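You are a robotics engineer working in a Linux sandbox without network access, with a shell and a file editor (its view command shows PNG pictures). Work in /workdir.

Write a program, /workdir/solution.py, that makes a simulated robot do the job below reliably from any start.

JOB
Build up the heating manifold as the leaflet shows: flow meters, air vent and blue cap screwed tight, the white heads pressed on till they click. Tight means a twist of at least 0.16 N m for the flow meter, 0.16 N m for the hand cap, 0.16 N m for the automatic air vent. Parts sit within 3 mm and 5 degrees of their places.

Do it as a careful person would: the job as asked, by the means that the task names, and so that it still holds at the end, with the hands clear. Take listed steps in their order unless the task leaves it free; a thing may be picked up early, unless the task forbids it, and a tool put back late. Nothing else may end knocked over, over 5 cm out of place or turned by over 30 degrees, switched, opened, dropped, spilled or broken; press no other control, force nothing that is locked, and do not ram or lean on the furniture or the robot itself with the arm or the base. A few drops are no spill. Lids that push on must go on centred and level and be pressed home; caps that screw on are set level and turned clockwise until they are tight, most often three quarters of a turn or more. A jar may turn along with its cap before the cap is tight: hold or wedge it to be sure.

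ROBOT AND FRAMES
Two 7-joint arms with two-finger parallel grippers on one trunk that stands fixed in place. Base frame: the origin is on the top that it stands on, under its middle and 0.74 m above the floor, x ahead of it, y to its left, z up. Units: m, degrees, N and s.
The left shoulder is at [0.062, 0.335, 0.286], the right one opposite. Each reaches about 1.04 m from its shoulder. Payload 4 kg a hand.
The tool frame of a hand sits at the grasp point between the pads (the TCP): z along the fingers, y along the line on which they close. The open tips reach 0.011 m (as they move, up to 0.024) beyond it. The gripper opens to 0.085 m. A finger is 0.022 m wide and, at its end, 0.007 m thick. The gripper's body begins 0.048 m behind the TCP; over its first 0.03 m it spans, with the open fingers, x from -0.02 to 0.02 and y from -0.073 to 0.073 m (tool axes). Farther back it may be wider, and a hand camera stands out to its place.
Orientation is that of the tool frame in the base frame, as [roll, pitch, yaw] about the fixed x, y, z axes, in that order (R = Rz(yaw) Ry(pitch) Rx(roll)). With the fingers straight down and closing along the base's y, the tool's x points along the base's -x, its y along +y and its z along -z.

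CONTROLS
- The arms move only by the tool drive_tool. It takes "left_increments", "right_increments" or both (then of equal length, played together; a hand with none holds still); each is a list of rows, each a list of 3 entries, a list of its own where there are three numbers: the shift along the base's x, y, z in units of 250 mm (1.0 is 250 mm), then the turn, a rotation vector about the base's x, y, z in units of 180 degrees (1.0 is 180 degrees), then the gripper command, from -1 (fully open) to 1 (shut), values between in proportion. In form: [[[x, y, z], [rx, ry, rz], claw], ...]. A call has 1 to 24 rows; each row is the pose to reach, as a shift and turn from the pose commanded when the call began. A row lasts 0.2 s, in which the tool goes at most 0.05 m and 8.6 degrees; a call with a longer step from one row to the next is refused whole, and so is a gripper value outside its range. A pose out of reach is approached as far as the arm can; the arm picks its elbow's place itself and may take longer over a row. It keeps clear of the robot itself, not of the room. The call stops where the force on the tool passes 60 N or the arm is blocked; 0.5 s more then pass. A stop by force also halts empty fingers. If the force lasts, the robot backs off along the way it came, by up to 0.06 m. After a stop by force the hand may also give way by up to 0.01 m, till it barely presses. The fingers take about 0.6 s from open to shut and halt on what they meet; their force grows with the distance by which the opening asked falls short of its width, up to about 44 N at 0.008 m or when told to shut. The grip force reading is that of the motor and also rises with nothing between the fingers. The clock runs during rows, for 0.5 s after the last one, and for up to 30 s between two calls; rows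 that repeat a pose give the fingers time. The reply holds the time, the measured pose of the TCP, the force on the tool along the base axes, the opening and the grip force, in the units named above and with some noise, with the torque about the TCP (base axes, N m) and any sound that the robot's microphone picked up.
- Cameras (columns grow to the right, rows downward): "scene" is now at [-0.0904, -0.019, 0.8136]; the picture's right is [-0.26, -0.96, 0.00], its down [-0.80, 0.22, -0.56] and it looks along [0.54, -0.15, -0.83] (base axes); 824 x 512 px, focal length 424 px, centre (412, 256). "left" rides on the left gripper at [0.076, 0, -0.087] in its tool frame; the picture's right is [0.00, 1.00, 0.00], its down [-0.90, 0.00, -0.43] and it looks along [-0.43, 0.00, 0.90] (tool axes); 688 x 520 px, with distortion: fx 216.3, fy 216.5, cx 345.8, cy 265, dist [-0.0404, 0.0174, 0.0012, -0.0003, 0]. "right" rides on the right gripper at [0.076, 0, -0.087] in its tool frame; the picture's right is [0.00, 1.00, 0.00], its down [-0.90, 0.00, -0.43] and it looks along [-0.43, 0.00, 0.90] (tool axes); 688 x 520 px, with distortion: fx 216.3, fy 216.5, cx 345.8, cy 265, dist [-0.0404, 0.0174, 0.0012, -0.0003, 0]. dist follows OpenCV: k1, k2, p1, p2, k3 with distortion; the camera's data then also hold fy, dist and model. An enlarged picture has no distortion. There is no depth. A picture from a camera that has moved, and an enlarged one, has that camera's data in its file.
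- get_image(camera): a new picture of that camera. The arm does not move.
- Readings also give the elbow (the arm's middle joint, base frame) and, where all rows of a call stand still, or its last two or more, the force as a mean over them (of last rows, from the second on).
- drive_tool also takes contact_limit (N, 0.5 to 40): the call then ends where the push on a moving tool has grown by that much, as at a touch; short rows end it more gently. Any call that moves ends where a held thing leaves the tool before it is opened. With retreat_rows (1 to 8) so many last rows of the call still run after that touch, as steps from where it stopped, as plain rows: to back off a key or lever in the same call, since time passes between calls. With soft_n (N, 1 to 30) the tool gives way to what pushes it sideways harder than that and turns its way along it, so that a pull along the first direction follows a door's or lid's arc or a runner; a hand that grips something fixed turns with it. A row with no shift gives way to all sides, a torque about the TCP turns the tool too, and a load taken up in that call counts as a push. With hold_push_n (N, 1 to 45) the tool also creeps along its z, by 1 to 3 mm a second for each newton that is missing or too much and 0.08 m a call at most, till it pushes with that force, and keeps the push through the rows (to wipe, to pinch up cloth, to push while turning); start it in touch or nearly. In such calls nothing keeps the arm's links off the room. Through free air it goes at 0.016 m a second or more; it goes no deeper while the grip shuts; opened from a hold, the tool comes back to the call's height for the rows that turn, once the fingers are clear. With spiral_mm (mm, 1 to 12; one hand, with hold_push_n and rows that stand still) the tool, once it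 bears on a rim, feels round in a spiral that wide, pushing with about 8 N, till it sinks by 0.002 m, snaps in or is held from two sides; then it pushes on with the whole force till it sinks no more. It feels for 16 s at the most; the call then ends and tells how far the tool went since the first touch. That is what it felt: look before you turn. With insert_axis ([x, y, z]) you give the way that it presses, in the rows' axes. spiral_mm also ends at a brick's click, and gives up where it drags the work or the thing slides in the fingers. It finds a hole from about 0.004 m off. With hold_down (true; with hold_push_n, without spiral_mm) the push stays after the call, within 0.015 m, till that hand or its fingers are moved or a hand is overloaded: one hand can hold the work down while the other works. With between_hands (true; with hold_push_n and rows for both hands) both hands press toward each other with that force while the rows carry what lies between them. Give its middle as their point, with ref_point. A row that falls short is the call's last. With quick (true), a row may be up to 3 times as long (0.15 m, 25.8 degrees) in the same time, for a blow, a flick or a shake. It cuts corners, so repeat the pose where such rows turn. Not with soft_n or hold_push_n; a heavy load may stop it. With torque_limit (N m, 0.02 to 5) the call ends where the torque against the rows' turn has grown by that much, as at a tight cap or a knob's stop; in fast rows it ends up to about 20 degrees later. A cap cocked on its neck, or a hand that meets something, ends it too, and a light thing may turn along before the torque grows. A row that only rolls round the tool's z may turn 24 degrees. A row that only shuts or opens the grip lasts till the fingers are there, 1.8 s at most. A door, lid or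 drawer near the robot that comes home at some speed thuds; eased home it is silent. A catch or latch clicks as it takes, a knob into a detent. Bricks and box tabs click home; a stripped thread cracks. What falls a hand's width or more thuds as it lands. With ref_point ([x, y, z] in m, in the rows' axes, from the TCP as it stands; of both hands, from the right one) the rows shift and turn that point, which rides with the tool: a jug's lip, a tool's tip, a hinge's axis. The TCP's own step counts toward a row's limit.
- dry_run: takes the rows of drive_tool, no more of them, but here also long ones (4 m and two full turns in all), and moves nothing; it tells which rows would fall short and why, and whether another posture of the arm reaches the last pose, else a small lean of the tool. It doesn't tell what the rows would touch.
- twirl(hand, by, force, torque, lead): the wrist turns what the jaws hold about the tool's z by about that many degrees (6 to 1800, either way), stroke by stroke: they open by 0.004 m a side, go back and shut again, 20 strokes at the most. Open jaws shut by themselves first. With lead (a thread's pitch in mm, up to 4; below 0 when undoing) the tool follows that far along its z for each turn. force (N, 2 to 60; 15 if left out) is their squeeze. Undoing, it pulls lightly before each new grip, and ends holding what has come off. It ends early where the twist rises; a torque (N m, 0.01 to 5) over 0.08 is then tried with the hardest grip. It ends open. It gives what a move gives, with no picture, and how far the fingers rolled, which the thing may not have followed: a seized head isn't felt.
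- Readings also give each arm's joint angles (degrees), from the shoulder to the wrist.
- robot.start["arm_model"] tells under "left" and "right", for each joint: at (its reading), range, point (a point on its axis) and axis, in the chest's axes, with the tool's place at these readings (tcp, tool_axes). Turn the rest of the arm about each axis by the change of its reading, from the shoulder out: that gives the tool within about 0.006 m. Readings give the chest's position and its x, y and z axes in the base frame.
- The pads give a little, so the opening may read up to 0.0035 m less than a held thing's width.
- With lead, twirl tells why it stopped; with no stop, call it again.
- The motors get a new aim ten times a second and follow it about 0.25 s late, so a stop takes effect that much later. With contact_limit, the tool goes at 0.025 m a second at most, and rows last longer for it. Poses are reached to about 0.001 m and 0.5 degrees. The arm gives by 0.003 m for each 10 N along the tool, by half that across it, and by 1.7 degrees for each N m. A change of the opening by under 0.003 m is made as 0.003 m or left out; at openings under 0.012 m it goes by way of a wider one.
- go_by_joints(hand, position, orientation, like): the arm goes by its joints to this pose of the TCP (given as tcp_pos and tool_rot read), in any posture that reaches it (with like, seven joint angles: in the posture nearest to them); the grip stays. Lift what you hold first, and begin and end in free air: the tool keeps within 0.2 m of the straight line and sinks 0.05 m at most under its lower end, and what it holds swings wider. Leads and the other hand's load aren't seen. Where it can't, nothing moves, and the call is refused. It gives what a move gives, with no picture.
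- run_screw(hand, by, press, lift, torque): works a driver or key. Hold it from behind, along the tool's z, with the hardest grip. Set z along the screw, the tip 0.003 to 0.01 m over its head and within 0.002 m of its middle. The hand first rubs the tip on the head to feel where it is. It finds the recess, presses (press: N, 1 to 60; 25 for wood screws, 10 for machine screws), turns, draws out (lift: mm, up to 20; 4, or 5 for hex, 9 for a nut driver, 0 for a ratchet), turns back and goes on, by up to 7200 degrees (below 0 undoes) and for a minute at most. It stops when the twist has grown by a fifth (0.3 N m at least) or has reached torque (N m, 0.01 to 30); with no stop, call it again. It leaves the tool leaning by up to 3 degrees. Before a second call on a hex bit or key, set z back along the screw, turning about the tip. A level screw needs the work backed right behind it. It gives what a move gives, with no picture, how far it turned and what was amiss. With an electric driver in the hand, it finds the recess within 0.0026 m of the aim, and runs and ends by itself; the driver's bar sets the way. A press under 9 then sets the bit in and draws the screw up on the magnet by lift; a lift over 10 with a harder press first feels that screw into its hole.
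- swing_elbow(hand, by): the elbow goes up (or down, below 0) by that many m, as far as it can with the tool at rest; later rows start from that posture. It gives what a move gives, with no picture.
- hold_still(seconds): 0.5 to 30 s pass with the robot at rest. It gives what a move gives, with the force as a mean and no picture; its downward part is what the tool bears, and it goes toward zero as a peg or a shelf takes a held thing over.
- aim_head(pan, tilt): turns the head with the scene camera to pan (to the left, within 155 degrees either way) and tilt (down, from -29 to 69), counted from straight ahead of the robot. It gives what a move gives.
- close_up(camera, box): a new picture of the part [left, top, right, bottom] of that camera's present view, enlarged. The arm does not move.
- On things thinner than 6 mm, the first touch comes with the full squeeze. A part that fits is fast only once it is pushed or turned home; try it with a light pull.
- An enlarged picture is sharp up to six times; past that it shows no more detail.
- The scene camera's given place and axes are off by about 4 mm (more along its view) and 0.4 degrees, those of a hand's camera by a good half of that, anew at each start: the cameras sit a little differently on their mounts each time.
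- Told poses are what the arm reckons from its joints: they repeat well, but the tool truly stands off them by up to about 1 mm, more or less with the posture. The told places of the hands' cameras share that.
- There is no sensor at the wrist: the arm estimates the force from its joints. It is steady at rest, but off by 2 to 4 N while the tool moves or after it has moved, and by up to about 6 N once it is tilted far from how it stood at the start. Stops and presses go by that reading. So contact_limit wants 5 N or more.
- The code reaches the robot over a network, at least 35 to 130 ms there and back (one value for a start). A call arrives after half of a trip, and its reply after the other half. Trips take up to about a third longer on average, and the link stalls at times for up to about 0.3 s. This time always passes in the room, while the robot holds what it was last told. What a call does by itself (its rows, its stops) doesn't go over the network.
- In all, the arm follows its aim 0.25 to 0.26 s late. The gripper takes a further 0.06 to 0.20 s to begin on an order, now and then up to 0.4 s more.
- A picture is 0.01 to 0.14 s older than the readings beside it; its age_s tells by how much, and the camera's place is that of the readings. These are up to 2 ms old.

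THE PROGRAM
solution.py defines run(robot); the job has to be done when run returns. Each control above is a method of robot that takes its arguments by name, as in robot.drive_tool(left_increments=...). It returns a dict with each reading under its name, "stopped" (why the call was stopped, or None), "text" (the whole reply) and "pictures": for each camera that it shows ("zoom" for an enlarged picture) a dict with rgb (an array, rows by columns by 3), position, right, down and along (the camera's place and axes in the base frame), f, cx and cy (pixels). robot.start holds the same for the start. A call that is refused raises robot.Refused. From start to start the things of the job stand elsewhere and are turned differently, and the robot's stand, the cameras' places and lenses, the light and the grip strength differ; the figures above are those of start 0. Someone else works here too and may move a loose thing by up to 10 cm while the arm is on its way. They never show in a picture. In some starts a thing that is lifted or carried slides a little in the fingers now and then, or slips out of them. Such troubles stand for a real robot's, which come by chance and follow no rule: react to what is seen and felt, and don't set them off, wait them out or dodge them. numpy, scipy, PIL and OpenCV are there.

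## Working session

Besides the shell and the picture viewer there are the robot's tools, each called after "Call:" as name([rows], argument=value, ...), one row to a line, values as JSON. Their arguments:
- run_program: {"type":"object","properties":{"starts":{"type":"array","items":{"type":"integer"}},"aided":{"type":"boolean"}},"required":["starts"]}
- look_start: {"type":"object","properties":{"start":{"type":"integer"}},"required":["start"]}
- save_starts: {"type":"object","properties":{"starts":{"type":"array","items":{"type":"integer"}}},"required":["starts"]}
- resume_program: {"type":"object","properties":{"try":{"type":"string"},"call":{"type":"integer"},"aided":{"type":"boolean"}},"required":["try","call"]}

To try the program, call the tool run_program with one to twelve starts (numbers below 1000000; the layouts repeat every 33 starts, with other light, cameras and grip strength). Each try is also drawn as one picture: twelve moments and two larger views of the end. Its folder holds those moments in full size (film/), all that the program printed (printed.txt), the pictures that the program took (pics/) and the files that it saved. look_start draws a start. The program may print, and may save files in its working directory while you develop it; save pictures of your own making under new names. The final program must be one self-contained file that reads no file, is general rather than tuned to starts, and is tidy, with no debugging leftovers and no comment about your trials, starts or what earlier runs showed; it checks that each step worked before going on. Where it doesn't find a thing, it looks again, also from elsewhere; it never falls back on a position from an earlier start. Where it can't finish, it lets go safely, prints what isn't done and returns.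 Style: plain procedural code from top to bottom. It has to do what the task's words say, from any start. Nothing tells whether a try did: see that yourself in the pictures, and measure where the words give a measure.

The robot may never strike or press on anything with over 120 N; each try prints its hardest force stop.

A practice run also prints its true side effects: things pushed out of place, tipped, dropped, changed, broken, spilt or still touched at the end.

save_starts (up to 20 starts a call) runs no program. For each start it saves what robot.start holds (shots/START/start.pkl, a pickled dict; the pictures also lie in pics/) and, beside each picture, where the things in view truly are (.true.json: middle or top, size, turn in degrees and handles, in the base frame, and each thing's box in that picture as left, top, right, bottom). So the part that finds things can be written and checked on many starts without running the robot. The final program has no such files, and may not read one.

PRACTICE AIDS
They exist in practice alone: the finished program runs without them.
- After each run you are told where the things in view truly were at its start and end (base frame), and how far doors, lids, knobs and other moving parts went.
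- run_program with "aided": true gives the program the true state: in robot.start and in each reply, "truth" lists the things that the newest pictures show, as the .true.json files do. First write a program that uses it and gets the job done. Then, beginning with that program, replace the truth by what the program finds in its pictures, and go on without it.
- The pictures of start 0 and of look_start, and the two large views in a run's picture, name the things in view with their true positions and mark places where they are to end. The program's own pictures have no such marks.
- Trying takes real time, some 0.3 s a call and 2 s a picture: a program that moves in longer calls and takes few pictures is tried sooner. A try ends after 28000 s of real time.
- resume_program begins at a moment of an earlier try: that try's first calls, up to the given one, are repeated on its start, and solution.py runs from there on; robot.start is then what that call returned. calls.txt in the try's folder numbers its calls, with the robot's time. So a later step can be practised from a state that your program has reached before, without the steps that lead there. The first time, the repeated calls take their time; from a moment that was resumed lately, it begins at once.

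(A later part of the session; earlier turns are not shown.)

```bash
cd /workdir; cat src/m1_model.py src/m2_motion.py
```

```text
"""Builds up the heating manifold with the right arm, in the order of the leaflet.

Lengths are in metres and angles in degrees, unless a table says otherwise.
A part is a dict: its kind, the middle of its base and its axis from base to top.
"""
import cv2
import numpy as np
from scipy.ndimage import gaussian_filter, map_coordinates
from scipy.optimize import least_squares
from scipy.spatial.transform import Rotation

MM = 0.001
X, Y, Z = np.eye(3)

WOOD, WHITE, GREY, BLACK, BRASS, RED, BLUE, HOLLOW = range(8)

# Per kind, in mm: its stack of cylinders (from, to, radius, colour), the band that the pads may hold,
# the height of the finger tips in a grip from above, and the tilts at which it can rest on the bench.
KINDS = {
    "seat bush": dict(stack=[(0, 17, 8, BLACK)], band=(0, 17, 8), tips=9, rests=(0, 90)),
    "flow meter": dict(stack=[(0, 18, 14.8, BRASS), (18, 39, 8, WHITE), (39, 41.5, 8, RED), (41.5, 54, 8, WHITE)],
                       band=(0, 18, 14.8), tips=3, rests=(0, 101, 180)),
    "lock ring": dict(stack=[(0, 12, 13.5, RED)], hole=8.6, band=(0, 12, 13.5), tips=2.5, rests=(0, 90)),
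    "air vent": dict(stack=[(0, 17, 14.8, BRASS), (17, 50, 17, BRASS), (50, 52, 15, BRASS), (52, 60, 5, BLACK)],
                     band=(18, 49, 17), tips=26, rests=(0, 90)),
    "valve insert": dict(stack=[(0, 17, 8, BRASS), (17, 22, 2.2, WHITE)], band=(0, 17, 8), tips=9, rests=(0, 90, 139)),
    "hand cap": dict(stack=[(0, 0, 11, HOLLOW), (0, 28, 15.7, BLUE)], band=(0, 28, 15.7), tips=10, rests=(0, 90, 180)),
    "actuator head": dict(stack=[(0, 0, 12, HOLLOW), (0, 3, 19, WHITE), (3, 9, 19, GREY), (9, 45, 19, WHITE),
                                 (45, 48, 17, WHITE), (48, 48, 10, GREY)], band=(0, 44, 19), tips=22, rests=(0, 90, 180)),
    "thermometer": dict(stack=[(0, 19, 4, GREY), (19, 31, 20, GREY), (31, 31, 18, WHITE)],
                        band=(19, 31, 20), tips=16, rests=(0, 50, 90, 180)),
    # pieces of the manifold by which it is found
    "port": dict(stack=[(-18, -7.5, 13.4, BRASS), (-7.5, 0, 11, BRASS), (0, 0, 8, BLACK)]),
    "small port": dict(stack=[(-18, 0, 8.9, BRASS)]),
    "red handle": dict(stack=[(-19, 19, 7, RED)]),
    "blue handle": dict(stack=[(-19, 19, 7, BLUE)]),
}

# The leaflet's steps: what goes on which port. A fitted part's base stands so many mm above the port's rim.
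STEPS = [(kind, bar, number) for kind, bar, numbers in (
    ("seat bush", "red", (1, 2, 3)), ("flow meter", "red", (1, 2, 3)), ("lock ring", "red", (1, 2, 3)),
    ("air vent", "red", (4,)), ("valve insert", "blue", (1, 2, 3)), ("hand cap", "blue", (2,)),
    ("actuator head", "blue", (1, 3)), ("thermometer", "blue", (4,))) for number in numbers]
SEAT = {"seat bush": -17, "flow meter": -7, "lock ring": 11, "air vent": -7, "valve insert": -17.5,
        "hand cap": -7, "actuator head": -7, "thermometer": -17.5}

# The manifold's frame: origin on the bench between the second ports, x along the bars, y toward the red bar.
PITCH = 0.058
BAR_Y = {"red": 0.040, "blue": -0.040}
PORT_TOP = {"red": 0.106, "blue": 0.080}
MANIFOLD_BOXES = [  # in mm: x from, to, y from, to, z from, to
    (-120, 135, -78, 78, 0, 12),  # base board
    (-86, 134, -56, -24, 0, 60), (-86, 134, 24, 56, 0, 86),  # bars
    (-122, -86, -54, -26, 30, 58), (-122, -86, 26, 54, 56, 84),  # valves
    (-106, -92, -59, -21, 58, 77), (-106, -92, 21, 59, 84, 103),  # their handles
]

# The bench's frame: origin at the corner between its right edge and its edge at the wall, x toward the wall.
BENCH_LENGTH = 0.643
BENCH_BOXES = [
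    (20, 300, -600, 1500, -100, 1500),  # wall
    (-98, -47, 119, 169, 0, 18),  # wooden block
    (-538, -110, 358, 900, 60, 76),  # deck under the leaflet
    (-527, -490, 369, 900, 0, 60), (-157, -118, 369, 900, 0, 60),  # its legs
]
LEAFLET = (-538, -114, (360, 76), (510, 334))  # x from, to, then y and z of its lower and upper edge

S = {}  # the robot, its last readings and what is known of the bench


class Failed(Exception):
    """A step did not work out."""


# ---------------------------------------------------------------- geometry

def unit(v):
    v = np.asarray(v, float)
    return v / np.linalg.norm(v, axis=-1, keepdims=True)


def turn(axis, angle):
    """Rotation matrices about one axis, for one angle or an array of them."""
    k = np.array([[0, -axis[2], axis[1]], [axis[2], 0, -axis[0]], [-axis[1], axis[0], 0]])
    a = np.radians(angle)[..., None, None]
    return np.eye(3) + np.sin(a) * k + (1 - np.cos(a)) * (k @ k)


def angle_between(a, b):
    return float(np.degrees(np.arccos(np.clip(np.dot(a, b), -1, 1))))


def tool_axes(closing, along):
    return np.stack([np.cross(closing, along), closing, along], -1)


def downward(heading):
    """The tool straight down, with its camera on the side of that heading."""
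    return turn(Z, heading) @ np.diag([1.0, -1.0, -1.0])


def to_base(frame, points):
    """frame is "manifold" or "bench"."""
    origin, yaw = S[frame]
    return origin + np.asarray(points) @ turn(Z, yaw).T


def from_base(frame, points):
    origin, yaw = S[frame]
    return (np.asarray(points) - origin) @ turn(Z, yaw)


def port(bar, number):
    """The middle of a port's upper rim; number 1 is next to the valve handle."""
    return to_base("manifold", [(number - 2) * PITCH, BAR_Y[bar], PORT_TOP[bar]])


def make_part(kind, base, axis=Z):
    return dict(kind=kind, base=np.array(base, float), axis=unit(axis))


def height_of(kind):
    return KINDS[kind]["stack"][-1][1] * MM


def middle(part):
    return part["base"] + part["axis"] * height_of(part["kind"]) / 2


def depth_below_base(kind, up_along_axis):
    """How far a part reaches under its base point, given the upward share of its axis."""
    across = np.sqrt(max(0.0, 1 - up_along_axis ** 2))
    return max(r * across - h * up_along_axis for *ends, r, _ in KINDS[kind]["stack"] for h in ends) * MM


def floor_height(xy):
    """The top that a part rests on there: the bench, the manifold's board or the block."""
    for frame, (x0, x1, y0, y1, _, top) in (("manifold", MANIFOLD_BOXES[0]), ("bench", BENCH_BOXES[1])):
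        x, y, _ = from_base(frame, [xy[0], xy[1], 0]) / MM
        if x0 < x < x1 and y0 < y < y1:
            return top * MM
    return 0.0


def resting(kind, xy, tilt, heading, floor=0.0):
    """The part at rest, with its middle over xy."""
    t, h = np.radians([tilt, heading])
    axis = np.array([np.sin(t) * np.cos(h), np.sin(t) * np.sin(h), np.cos(t)])
    base = np.array([xy[0], xy[1], 0.0]) - axis * height_of(kind) / 2
    base[2] = floor + depth_below_base(kind, axis[2])
    return make_part(kind, base, axis)


def across_axis(axis):
    """Two directions at right angles to the axis and to each other; the first is level."""
    x, y, z = axis
    level = np.hypot(x, y)
    u, v = (-y / level, x / level) if level > 1e-6 else (0.0, 1.0)
    return np.array([[u, v, 0], [-z * v, z * u, x * v - y * u]])


def part_points(part):
    """Points on the rims of a part's cylinders."""
    u, v = across_axis(part["axis"])
    t = np.radians(np.arange(0, 360, 30))[:, None]
    ring = np.cos(t) * u + np.sin(t) * v
    return np.vstack([part["base"] + (h * part["axis"] + r * ring) * MM
                      for *ends, r, _ in KINDS[part["kind"]]["stack"] for h in ends])


# ---------------------------------------------------------------- arm and gripper

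def learn_arm(start):
    model, chest = start["arm_model"]["right"], np.array(start["chest position"])
    S["arm"] = dict(at=np.array(model["at"]), axis=unit(model["axis"]), point=np.array(model["point"]) + chest,
                    tcp=np.array(model["tcp"]) + chest, axes=np.array(model["tool_axes"]).T,
                    range=np.array(model["range"]))


def forward(joints):
    """Tool places, tool axes, joint places and joint axes for rows of joint angles."""
    arm, joints = S["arm"], np.atleast_2d(joints)
    rot, shift, places, axes = np.tile(np.eye(3), (len(joints), 1, 1)), 0.0, [], []
    for j in range(7):
        places.append(rot @ arm["point"][j] + shift)
        axes.append(rot @ arm["axis"][j])
        rot = rot @ turn(arm["axis"][j], joints[:, j] - arm["at"][j])
        shift = places[-1] - rot @ arm["point"][j]
    return rot @ arm["tcp"] + shift, rot @ arm["axes"], np.stack(places, 1), np.stack(axes, 1)


def inverse(places, rots):
    """Elbow-up joint angles for tool poses, and the room left to the nearest limit (below 0: out of reach)."""
    arm, places, rots = S["arm"], np.atleast_2d(places), np.reshape(rots, (-1, 3, 3))
    joints = np.tile([0, 35, 0, 85, 0, 60, 0.0], (len(places), 1))
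    wrist = places - 0.31 * rots[:, :, 2] - arm["point"][1]
    joints[:, 0] = np.degrees(np.arctan2(wrist[:, 1], wrist[:, 0]))
    free = [0, 1, 3, 4, 5]
    for _ in range(22):
        p, r, points, axes = forward(joints)
        error = np.hstack([places - p, 0.3 * (rots[:, :, 2] - r[:, :, 2])])
        jac = np.concatenate([np.cross(axes, p[:, None] - points), 0.3 * np.cross(axes, r[:, None, :, 2])], 2)[:, free]
        step = np.linalg.solve(jac @ jac.transpose(0, 2, 1) + 1e-4 * np.eye(5), jac @ error[..., None])[..., 0]
        joints[:, free] += np.clip(np.degrees(step), -20, 20)
    _, r, _, axes = forward(joints)
    joints[:, 6] = np.degrees(np.arctan2(np.sum(np.cross(r[:, :, 0], rots[:, :, 0]) * axes[:, 6], 1),
                                         np.sum(r[:, :, 0] * rots[:, :, 0], 1)))
    room = np.minimum(joints - arm["range"][:, 0], arm["range"][:, 1] - joints).min(1)
    room = np.minimum(room, np.minimum(joints[:, 3] - 15, joints[:, 5] - 5))  # keep off the stretched postures
    return joints, np.where(np.linalg.norm(error, axis=1) < MM, room, -99)


def tip_reach(opening):
    """How far the finger tips stand beyond the TCP."""
    return np.sqrt(0.057 ** 2 - (opening / 2 - 0.006) ** 2) - 0.0328


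def grid(xs, ys, zs, radius):
    return [(x, y, z, radius) for x in xs for y in ys for z in zs]


def hand_spheres(opening):
    """The gripper as spheres in the tool frame: rows of x, y, z and radius."""
    half, tip = opening / 2 / MM, tip_reach(opening) / MM
    knuckle = np.array([half + 25.5, tip - 51])
    heel = np.array([np.interp(half, [0, 10, 19, 30], [54.5, 58.5, 60, 62]), np.interp(half, [0, 19, 43], [-63, -73, -86])])
    finger = grid([-11, -4, 4, 11], [half, half + 7.5], [tip, tip - 7, tip - 16, tip - 27, tip - 38], 0)
    finger += grid([-6.5, 6.5], [half + 14], [tip - 7, tip - 18, tip - 29], 0)
    finger += grid([-7, 7], [half + 14], [tip - 42], 6) + grid([-11, 0, 11], [half + 3], [tip - 48], 6)
    for share in (0, 0.5, 1):
        y, z = knuckle + share * (heel - knuckle)
        finger += grid([-8, 0, 8], [y], [z], 7)
    body = grid([-10, 10], [-30, -15, 0, 15, 30], [-59], 11) + grid([-12, 12], [-25, 0, 25], [-88], 24)
    body += grid([0], [0], [-112, -135, -160, -190, -220, -250, -280], 42)
    body += grid([-42], [-6, 6], [-95, -111], 16) + grid([55, 80], [0], [-98, -110], 19)
    body += grid([35, 60], [-28, 0, 28], [-154], 25)
    finger = np.array(finger)
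    return np.vstack([finger, finger * [1, -1, 1, 1], body]) * MM


# ---------------------------------------------------------------- clearances

def boxes_distance(x, y, z, boxes):
    distance = np.full(x.shape, np.inf, x.dtype)
    for x0, x1, y0, y1, z0, z1 in boxes:
        a, b, c = np.maximum(x0 - x, x - x1), np.maximum(y0 - y, y - y1), np.maximum(z0 - z, z - z1)
        outside = np.sqrt(np.maximum(a, 0) ** 2 + np.maximum(b, 0) ** 2 + np.maximum(c, 0) ** 2)
        distance = np.minimum(distance, outside + np.minimum(np.maximum(np.maximum(a, b), c), 0))
    return distance


def cylinder_distance(points, base, axis, low, high, radius):
    offset = points - base
    along = offset @ axis
    out = np.sqrt(np.maximum(np.sum(offset ** 2, -1) - along ** 2, 0)) - radius
    over = np.maximum(low - along, along - high)
    return np.hypot(np.maximum(out, 0), np.maximum(over, 0)) + np.minimum(np.maximum(out, over), 0)


def fixture_distance(points):
    """Distance of points from the manifold, the leaflet, the block and the wall."""
    x, y, z = np.ascontiguousarray(from_base("bench", points).T / MM, np.float32)
    near, far, foot, top = LEAFLET
    run, rise = unit(np.subtract(top, foot))
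    leaflet = np.max([(z - foot[1]) * run - (y - foot[0]) * rise, near - x, x - far, z - top[1], foot[1] - z], 0)
    distance = np.minimum(leaflet, boxes_distance(x, y, z, BENCH_BOXES))
    x, y, z = np.ascontiguousarray(from_base("manifold", points).T / MM, np.float32)
    distance = np.minimum(distance, boxes_distance(x, y, z, MANIFOLD_BOXES))
    beside_port = x - np.clip(np.round(x * MM / PITCH), -1, 2) * PITCH / MM
    for bar in BAR_Y:
        out, over = np.hypot(beside_port, y - BAR_Y[bar] / MM) - 13.5, z - PORT_TOP[bar] / MM
        distance = np.minimum(distance, np.hypot(np.maximum(out, 0), np.maximum(over, 0)) + np.minimum(np.maximum(out, over), 0))
    return distance * MM


def free_distance(points, parts):
    """Distance of points from the fixtures and from those parts; the bench's top is not counted."""
    distance = fixture_distance(points)
    for part in parts:
        near = np.flatnonzero(np.abs(points - middle(part)).max(1) < 0.09)
        for low, high, radius, _ in KINDS[part["kind"]]["stack"]:
            found = cylinder_distance(points[near], part["base"], part["axis"], low * MM, high * MM, radius * MM)
            distance[near] = np.minimum(distance[near], found)
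    return distance


def clearance(places, rots, spheres, parts, bench_allowance=0.0):
    """For each tool pose, the narrowest gap between the spheres and the surroundings."""
    points = np.reshape(places, (-1, 1, 3)) + spheres[:, :3] @ np.reshape(rots, (-1, 3, 3)).transpose(0, 2, 1)
    distance = free_distance(points.reshape(-1, 3), parts).reshape(points.shape[:2])
    is_pad = spheres[:, 3] == 0
    distance = np.minimum(distance, points[..., 2] + bench_allowance * is_pad)
    return (distance - spheres[:, 3]).min(1)


def forearm_clearance(joints):
    places = forward(joints)[2]
    share = np.linspace(0, 1, 5)[:, None]
    points = places[:, 3, None] * (1 - share) + places[:, 5, None] * share
    distance = np.minimum(fixture_distance(points.reshape(-1, 3)), points[..., 2].ravel())
    return distance.reshape(len(places), -1).min(1) - 0.06


def seated(kind, bar, number):
    return make_part(kind, port(bar, number) + SEAT[kind] * MM * Z)


def fitted_parts():
    """The parts fitted so far, but for the bushes, which vanish in their ports."""
    return [seated(*step) for step in S["done"] if step[0] != "seat bush"]


def others(part=None):
    return [p for p in S["loose"] if p is not part] + fitted_parts()


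# ---------------------------------------------------------------- moving

def note(reply, aim=None):
    """Keeps the readings and the pose last commanded, from which the next rows count.

    That pose is the aim of the move, drawn toward the measured pose; it is the measured one where they are far apart.
    """
    S["reply"] = reply
    place, rot = S["aim"] = tool_pose()
    if aim and reached(*aim, within=0.0015, turned=1.0):
        swing = Rotation.from_matrix(rot @ aim[1].T).as_rotvec()
        S["aim"] = aim[0] + 0.25 * (place - aim[0]), Rotation.from_rotvec(0.25 * swing).as_matrix() @ aim[1]
    return reply


def tool_pose(hand="right"):
    reply = S["reply"]
    return np.array(reply[hand + "_tcp_pos"]), Rotation.from_euler("xyz", reply[hand + "_tool_rot"], degrees=True).as_matrix()


def opening():
    return S["reply"]["right_opening"]


def claw_for(width):
    return float(np.clip(1 - width / 0.04265, -1, 1))


def reached(goal, goal_rot, within=0.004, turned=3.0):
    place, rot = tool_pose()
    return np.linalg.norm(place - goal) < within and Rotation.from_matrix(rot @ goal_rot.T).magnitude() < np.radians(turned)


def rows_for(start, places, rots, claw):
    return [[((p - start[0]) / 0.25).tolist(), (Rotation.from_matrix(r @ start[1].T).as_rotvec() / np.pi).tolist(), claw]
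            for p, r in zip(places, rots)]


def line(start, goal, goal_rot, step):
    """Tool places and tool axes along a straight line."""
    swing = Rotation.from_matrix(goal_rot @ start[1].T).as_rotvec()
    count = int(max(np.linalg.norm(goal - start[0]) / step, np.degrees(np.linalg.norm(swing)) / 7)) + 1
    share = np.arange(1, count + 1)[:, None] / count
    return start[0] + share * (goal - start[0]), Rotation.from_rotvec(share * swing).as_matrix() @ start[1]


def drive(places, rots, **options):
    """Plays tool poses as rows; True if no call was stopped."""
    for first in range(0, len(places), 24):
        some = places[first:first + 24], rots[first:first + 24]
        reply = S["robot"].drive_tool(right_increments=rows_for(S["aim"], *some, claw_for(S["width"])), **options)
        if note(reply, (some[0][-1], some[1][-1]))["stopped"]:
            return False
    return True


def straight(goal, goal_rot=None, step=0.04, **options):
    """Moves the tool along a straight line; True if it was not stopped."""
    return drive(*line(S["aim"], goal, S["aim"][1] if goal_rot is None else goal_rot, step), **options)


def withdraw(shift):
    """Moves the tool by that shift, and makes up for what is lost where it has been pressing on something."""
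    goal, rot = tool_pose()[0] + shift, S["aim"][1]
    for _ in range(3):
        if not straight(goal, rot, step=0.02) or reached(goal, rot, within=0.002):
            return


def stand(rows=2, **options):
    """Rows that keep the pose last commanded; True if they were not stopped."""
    return drive([S["aim"][0]] * rows, [S["aim"][1]] * rows, **options)


def set_opening(width):
    S["width"] = width
    stand()


def joint_path(corners):
    """Joint angles along straight lines between those postures, close enough to be played as rows."""
    path = [corners[0]]
    for a, b in zip(corners, corners[1:]):
        places, rots = forward(np.linspace(a, b, 21))[:2]
        shift = np.linalg.norm(np.diff(places, axis=0), axis=1).max() * 20
        swing = np.degrees(Rotation.from_matrix(rots[1:] @ rots[:-1].transpose(0, 2, 1)).magnitude().max()) * 20
        path += list(np.linspace(a, b, int(max(shift / 0.04, swing / 7)) + 2)[1:])


def moving_spheres():
    """The gripper, at the opening that it has and at the one asked, and what it holds."""
    spheres = [hand_spheres(opening())]
    if S["held"]:
        spheres.append(np.pad(part_points(S["held"]), ((0, 0), (0, 1))))
    elif abs(S["width"] - opening()) > 0.004:
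        spheres.append(hand_spheres(S["width"]))
    return np.vstack(spheres)


def plan_way(goal, goal_rot):
    """The lowest free way to a tool pose: up, across and down. Returns joint angles."""
    place, rot = tool_pose()
    spheres, obstacles = moving_spheres(), others()
    at_ends = clearance([place, goal], [rot, goal_rot], spheres, obstacles) - 0.002
    home = inverse(S["home"], downward(0))[0]
    lifts = np.array([0, 0.03, 0.06, 0.1, 0.15, 0.2])
    ups, up_room = inverse(place + np.outer(lifts, Z), [rot] * len(lifts))
    downs, down_room = inverse(goal + np.outer(lifts, Z), [goal_rot] * len(lifts))
    if down_room[0] < 0:
        raise Failed("a pose is out of reach")
    if up_room[0] < -20:
        ups[0] = S["reply"]["right_joint angles"]
    pairs = sorted(((i, j) for i in range(len(lifts)) for j in range(len(lifts))
                    if (up_room[1:i + 1] > 0).all() and (down_room[:j + 1] > 0).all()), key=sum)
    for widening, via in ((0.2, []), (0.2, list(home)), (0, []), (0, list(home))):
        for i, j in pairs:
            path = joint_path([ups[0], ups[i]][:1 + (i > 0)] + via + [downs[j], downs[0]][j == 0:])
            fine = np.vstack([path, (path[1:] + path[:-1]) / 2])
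            places, rots = forward(fine)[:2]
            away = np.linalg.norm(places[:, None, :2] - [place[:2], goal[:2]], axis=2)
            wanted = np.minimum(0.015, np.min(at_ends + widening * away, 1))
            if (clearance(places, rots, spheres, obstacles) >= wanted).all() and forearm_clearance(fine).min() > 0:
                return path
    raise Failed("no free way")


def travel(goal, goal_rot):
    """Takes the tool to a pose through free air."""
    for _ in range(3):
        path = plan_way(goal, goal_rot)
        places, rots = forward(path[min(1, len(path) - 1):])[:2]
        places[-1], rots[-1] = goal, goal_rot
        free = drive(places, rots)
        check_hold()
        if free and reached(goal, goal_rot):
            return
        straighten_arm()
    raise Failed("the arm does not get there")


def straighten_arm():
    """Lifts the tool and brings the arm into its elbow-up posture over the middle of the bench."""
    place, _ = tool_pose()
    straight(np.array([place[0], place[1], max(place[2], S["home"][2])]))
    joints = inverse(S["home"], downward(0))[0][0]
    note(S["robot"].go_by_joints(hand="right", position=S["home"].tolist(), like=joints.tolist(),
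                                 orientation=Rotation.from_matrix(downward(0)).as_euler("xyz", degrees=True).tolist()))


def park_left_arm():
    rot = tool_pose("left")[1]
    for goal in ([tool_pose("left")[0][0] - 0.03, tool_pose("left")[0][1], 0.46], [0.33, 0.45, 0.46]):
        start = tool_pose("left")
        note(S["robot"].drive_tool(left_increments=rows_for(start, *line(start, np.array(goal), rot, 0.04), -1.0)))


def check_hold():
    """Fails, and the hand counts as empty, if the fingers have closed past the part that they held."""
    held = S["held"]
    if held and (opening() < held["width"] - 0.005 or "left the tool" in (S["reply"]["stopped"] or "")):
        S["held"] = None
        raise Failed("the " + held["kind"] + " slipped out")
```

```bash
cd /workdir; cat src/m3_plan.py src/m4_see.py
```

```text
# ---------------------------------------------------------------- choosing grips and places

STAND_OFF = 0.06


def width_of(kind):
    return 2 * KINDS[kind]["band"][2] * MM


def pad_places(kind, slant, tilts):
    """Places for the middle of the pads' tip edge on a part that is gripped at a slant to its axis.

    They lie in the plane of a pad: height along the part's axis and offset toward the hand. The pads stay
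    above the bench while the part rests at any of the tilts. Returns the places and a cost for each.
    """
    low, high, radius = KINDS[kind]["band"]
    along = -np.array([np.cos(np.radians(slant)), np.sin(np.radians(slant))])
    side = np.array([along[1], -along[0]])

    def rate(tips):
        line = np.stack([np.arange(low, high, 0.5), np.zeros(2 * (high - low))], 1) - tips[:, None]
        bearing = np.sum((np.abs(line @ side) < 9) & (line @ along < -1.5) & (line @ along > -30), 1) / 2
        offset = tips - [(low + high) / 2, 0]
        cost = (1 - bearing / min(high - low, 18)).clip(0) * 2 + 0.02 * np.abs(offset @ side) + 0.06 * np.abs(offset @ along - 10)
        cost[bearing < 4] = np.inf
        for tilt in tilts:
            up = np.array([np.cos(np.radians(tilt)), np.sin(np.radians(tilt))])
            cost[tips @ up - 11 * abs(side @ up) + depth_below_base(kind, up[0]) / MM < 2] = np.inf
        behind = np.maximum((tips - [height_of(kind) / MM, 0]) @ along, tips @ along) + radius * abs(along[1])
        return np.where(behind > 62, np.inf, cost)  # the part would touch the palm

    if slant == 0:
        tips = np.array([(KINDS[kind]["tips"] + less, 0.0) for less in (0, 2.5, 5)])
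        return tips * MM, np.where(np.isinf(rate(tips)), np.inf, [0, 1, 2.5])
    tips = np.array([(h, v) for h in np.arange(low - 12, high + 12, 0.5) for v in np.arange(-16, 5, 0.5)])
    tips = tips[np.argmin(rate(tips))] + np.array([shift * side - less * along for less in (0, 2.5, 5, 7.5) for shift in (0, -5, 5)])
    return tips * MM, rate(tips)


def grip_candidates(part, set_down_tilt):
    """Costs, tool places and tool axes of grips across a part's band.

    With set_down_tilt they allow setting it down at that tilt; with None they come along its axis.
    """
    kind, axis = part["kind"], part["axis"]
    tilt = angle_between(axis, Z)
    upper = unit(Z - axis * axis[2]) if 15 < tilt < 165 else across_axis(axis)[0]
    shut = hand_spheres(width_of(kind))
    found = []
    for slant in [0] if set_down_tilt is None else range(0, 181, 10):
        if abs(tilt - slant) > 61 or set_down_tilt is not None and abs(set_down_tilt - slant) > 71:
            continue
        tips, costs = pad_places(kind, slant, [tilt] + ([] if set_down_tilt is None else [set_down_tilt]))
        for outward in turn(axis, np.arange(0, 360, 12.0)) @ upper:
            along = -np.cos(np.radians(slant)) * axis - np.sin(np.radians(slant)) * outward
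            closing = np.cross(axis, outward)
            if along[2] > -0.48 or abs(closing[2]) > 0.6:
                continue
            places = part["base"] + tips @ [axis, outward] - tip_reach(width_of(kind)) * along
            for rot in (tool_axes(closing, along), tool_axes(-closing, along))[:1 + (slant > 0)]:
                cost = costs + angle_between(along, -Z) / 60 + 3 * abs(closing[2])
                if set_down_tilt is not None:
                    up = np.cos(np.radians(set_down_tilt)) * axis + np.sin(np.radians(set_down_tilt)) * outward
                    lowest = (places - part["base"]) @ up + np.min((shut[:, :3] @ rot.T @ up - shut[:, 3])[shut[:, 3] > 0])
                    cost = cost + (abs(set_down_tilt - slant) / 55) ** 2
                    cost[lowest + depth_below_base(kind, up @ axis) < 0.006] = np.inf
                found += [(c, p, rot) for c, p in zip(cost, places) if np.isfinite(c)]
    return found


def end_grip_candidates(part):
    """Costs, tool places and tool axes of grips on both ends of a lying part."""
    axis, width = part["axis"], height_of(part["kind"])
    pads = hand_spheres(width)
    pads, found = pads[pads[:, 3] == 0, :3], []
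    for along in turn(axis, np.arange(-60, 61, 6.0)) @ unit(axis * axis[2] - Z):
        for rot in (tool_axes(axis, along), tool_axes(-axis, along)):
            for shift, _, depth, _ in grid([0, -4, 4, -7, 7], [0], [9, 6, 3], 0):
                place = middle(part) + rot @ [shift * MM, 0, depth * MM - tip_reach(width)]
                if (place + pads @ rot.T)[:, 2].min() > floor_height(middle(part)) + 0.002:
                    found.append((angle_between(along, -Z) / 60 + (9 - depth) / 4 + (shift / 5) ** 2, place, rot))
    return found


def posture_cost(places, rots, offsets):
    """How awkward the arm stands at these poses and at the offsets from them; inf where it can't."""
    joints, room = inverse(np.vstack([places] + [places + o for o in offsets]), np.vstack([rots] * (1 + len(offsets))))
    joints, room = joints[:len(places)], room.reshape(-1, len(places)).min(0)
    cost = np.maximum(0, 25 - room) / 15 + np.abs(joints[:, 6]) / 300
    return np.where((room > 3) & (forearm_clearance(joints) > 0.005), cost, np.inf)


def best_grip(part, set_down_tilt, obstacles, worst=14.0, by_ends=False):
    """The cheapest free grip on a resting part, or None."""
    found = sorted(end_grip_candidates(part) if by_ends else grip_candidates(part, set_down_tilt), key=lambda f: f[0])
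    costs, all_places, all_rots = (np.array([f[i] for f in found]) for i in range(3))
    width, best = (height_of if by_ends else width_of)(part["kind"]), None
    for first in range(0, len(costs), 150):
        if costs[first] > worst:
            break
        batch = slice(first, first + 150)
        margins = clearance(all_places[batch], all_rots[batch], hand_spheres(width + 0.002), obstacles, 0.008)
        keep = first + np.flatnonzero(margins > MM)
        if not len(keep):
            continue
        places, rots = all_places[keep], all_rots[keep]
        back = -STAND_OFF * rots[:, :, 2]
        cost = costs[keep] + posture_cost(places, rots, [back]) + np.maximum(0, 0.009 - margins[keep - first]) / 0.004
        for gap, penalty in ((0.007, 0.0), (0.004, 0.6), (0.002, 1.8)):
            live = np.flatnonzero(cost + penalty < worst)
            if not len(live):
                break
            spheres = hand_spheres(width + 2 * gap)
            margin = np.min([clearance((places + share * back)[live], rots[live], spheres, obstacles, 0.008)
                             for share in (0, 0.25, 0.6, 1)], 0)
            total = np.where(margin > MM, cost[live] + penalty + np.maximum(0, 0.009 - margin) / 0.003, np.inf)
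            i = np.argmin(total)
            if total[i] < worst:
                worst = total[i]
                best = dict(place=places[live[i]], rot=rots[live[i]], width=width, gap=gap, cost=worst,
                            margin=margin[i], set_down_tilt=set_down_tilt)
    return best


def choose_grip(part, obstacles):
    """A grip along the axis from above if there is a good one, else one for setting the part down in a better way."""
    tilt, lying = angle_between(part["axis"], Z), KINDS[part["kind"]]["rests"][1]
    ways = [(0, None, False)] * (tilt < 15) + [(3.5, 0, False)] + [(6.5, lying, False)] * (tilt > 15) + [(9, lying, True)] * (75 < tilt < 105)
    best = None
    for extra, set_down_tilt, by_ends in ways:
        extra += 3 * part.get("moves", 0) * (set_down_tilt == lying)
        worst = best["cost"] - extra if best else 14.0
        grip = best_grip(part, set_down_tilt, obstacles, worst, by_ends) if worst > 0 else None
        best = dict(grip, cost=grip["cost"] + extra) if grip else best
    return best


def in_tool(part, place, rot):
    return make_part(part["kind"], (part["base"] - place) @ rot, part["axis"] @ rot)


def in_base(held, place, rot):
    return make_part(held["kind"], place + rot @ held["base"], rot @ held["axis"])


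def free_spots(near):
    """Roomy places on the bench, away from its edges, where the hand can come straight down; best first."""
    local = np.array([(x, y, 0.02) for x in np.arange(0.05 - BENCH_LENGTH, -0.08, 0.015) for y in np.arange(0.045, 0.33, 0.015)])
    spots = to_base("bench", local)
    room = np.min([free_distance(spots + [0, 0, rise], others()) for rise in (-0.012, 0.0, 0.04)], 0)
    reach = np.linalg.norm((spots - S["arm"]["point"][1])[:, :2], axis=1)
    cost = np.maximum(0, 0.065 - room) / 0.01 + np.linalg.norm(spots - near, axis=1) / 0.15
    cost += np.maximum(0, np.abs(reach - 0.48) - 0.1) / 0.05 + np.maximum(0, 0.08 - local[:, 1]) / 0.03
    chosen = []
    for i in np.argsort(cost):
        if room[i] > 0.03 and 0.29 < reach[i] < 0.68 and all(np.linalg.norm(spots[i] - c) > 0.04 for c in chosen):
            chosen.append(spots[i])
    return chosen[:7]


def choose_set_down(held, tilt, near):
    """A tool pose that leaves the held part at rest at that tilt, so that it can be taken again in a better way."""
    kind = held["kind"]
    level = Y if abs(held["axis"][1]) < 0.5 else X
    in_hand = tool_axes(unit(level - held["axis"] * (held["axis"] @ level)), held["axis"])
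    options = []
    for rank, spot in enumerate(free_spots(near)):
        for heading in np.arange(0, 360, 20.0):
            goal = resting(kind, spot, tilt, heading)
            for flip in (1, -1)[:1 + (tilt > 0)]:
                rot = tool_axes(flip * turn(Z, heading) @ Y, goal["axis"]) @ in_hand.T
                if rot[2, 2] < -0.25:
                    options.append(dict(place=goal["base"] - rot @ held["base"], rot=rot, part=goal, cost=0.25 * rank))
    if not options:
        return None
    places, rots = np.array([o["place"] for o in options]), np.array([o["rot"] for o in options])
    back = -STAND_OFF * rots[:, :, 2]
    spheres = hand_spheres(held["width"] + 0.016)
    margin = np.min([clearance(places + share * back, rots, spheres, others(), 0.012) for share in (0, 0.5, 1)], 0)
    cost = np.array([o["cost"] for o in options]) + posture_cost(places, rots, [back, 0.04 * Z])
    cost = np.where(margin > 0.003, cost + np.maximum(0, 0.012 - margin) / 0.004, np.inf)
    best, worst = None, np.inf
    for i in np.argsort(cost)[:25]:
        if not cost[i] < worst:
            break
        after = best_grip(options[i]["part"], None if tilt == 0 else 0, others(), 4.0)
        total = cost[i] + (max(0, after["cost"] - (1.0 if tilt == 0 else 2.5)) if after else 6)
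        if total < worst:
            best, worst = options[i], total
    return best


# ---------------------------------------------------------------- pictures

CAMERA_PLACE = np.array([0.0755, 0, -0.0864])  # in the tool frame, as told
CAMERA_AXES = np.array([[0, 1, 0], [-0.9026, 0, -0.4305], [-0.4305, 0, 0.9026]]).T


def camera_over(target, height, heading, aside=0.0):
    """The upright tool pose that has the camera at that height over the target, or beyond it by aside."""
    rot = downward(heading)
    return np.asarray(target) + height * Z + rot @ (aside * X - CAMERA_PLACE), rot


def snap(box):
    """An enlarged picture of that box of the hand camera's view."""
    picture = S["robot"].close_up(camera="right", box=[int(v) for v in box])["pictures"]["zoom"]
    axes = np.array([picture["right"], picture["down"], picture["along"]]).T
    return settle_camera(dict(rgb=picture["rgb"], told_place=np.array(picture["position"]), told_axes=axes, f=picture["f"],
                              centre=np.array([picture["cx"], picture["cy"]]), tool=tool_pose(), opening=opening()))


def snap_points(points, margin=0.0):
    """An enlarged picture that holds those points and a margin around them."""
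    place, rot = tool_pose()
    lens = S["lens"]
    seen = ((np.atleast_2d(points) - place) @ rot - CAMERA_PLACE) @ CAMERA_AXES
    depth = np.maximum(seen[:, 2:], 0.03)
    pixels = lens["f"] * seen[:, :2] / depth + [lens["cx"], lens["cy"]]
    pad = lens["f"] * margin / depth + 4
    low, high = (pixels - pad).min(0), (pixels + pad).max(0)
    width = np.clip(max(high[0] - low[0], (high[1] - low[1]) / 0.75), 116, 688) // 4 * 4
    size = np.array([width, width * 0.75])
    corner = np.clip((low + high - size) / 2, 0, np.array([688, 520]) - size).astype(int)
    return snap([*corner, *(corner + size)])


def settle_camera(picture):
    """Adds the camera's true place and axes. The mount holds its shift in mm and its turn in degrees."""
    axes, shift, swing = picture["told_axes"], S["mount"][:3], S["mount"][3:]
    picture["place"] = picture["told_place"] + axes @ shift * MM
    picture["axes"] = axes @ Rotation.from_rotvec(swing, degrees=True).as_matrix()
    return picture


def project(picture, points):
    seen = (points - picture["place"]) @ picture["axes"]
    return picture["f"] * seen[..., :2] / np.maximum(seen[..., 2:], 0.01) + picture["centre"]


def unproject(picture, pixels, height):
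    """The points at that height which lie behind those pixels."""
    rays = np.concatenate([(pixels - picture["centre"]) / picture["f"], np.ones(np.shape(pixels)[:-1] + (1,))], -1)
    rays = rays @ picture["axes"].T
    return picture["place"] + rays * (height - picture["place"][2]) / np.minimum(rays[..., 2:], -1e-3)


def sample(image, pixels):
    return map_coordinates(image, [pixels[..., 1], pixels[..., 0]], order=1, mode="nearest")
```

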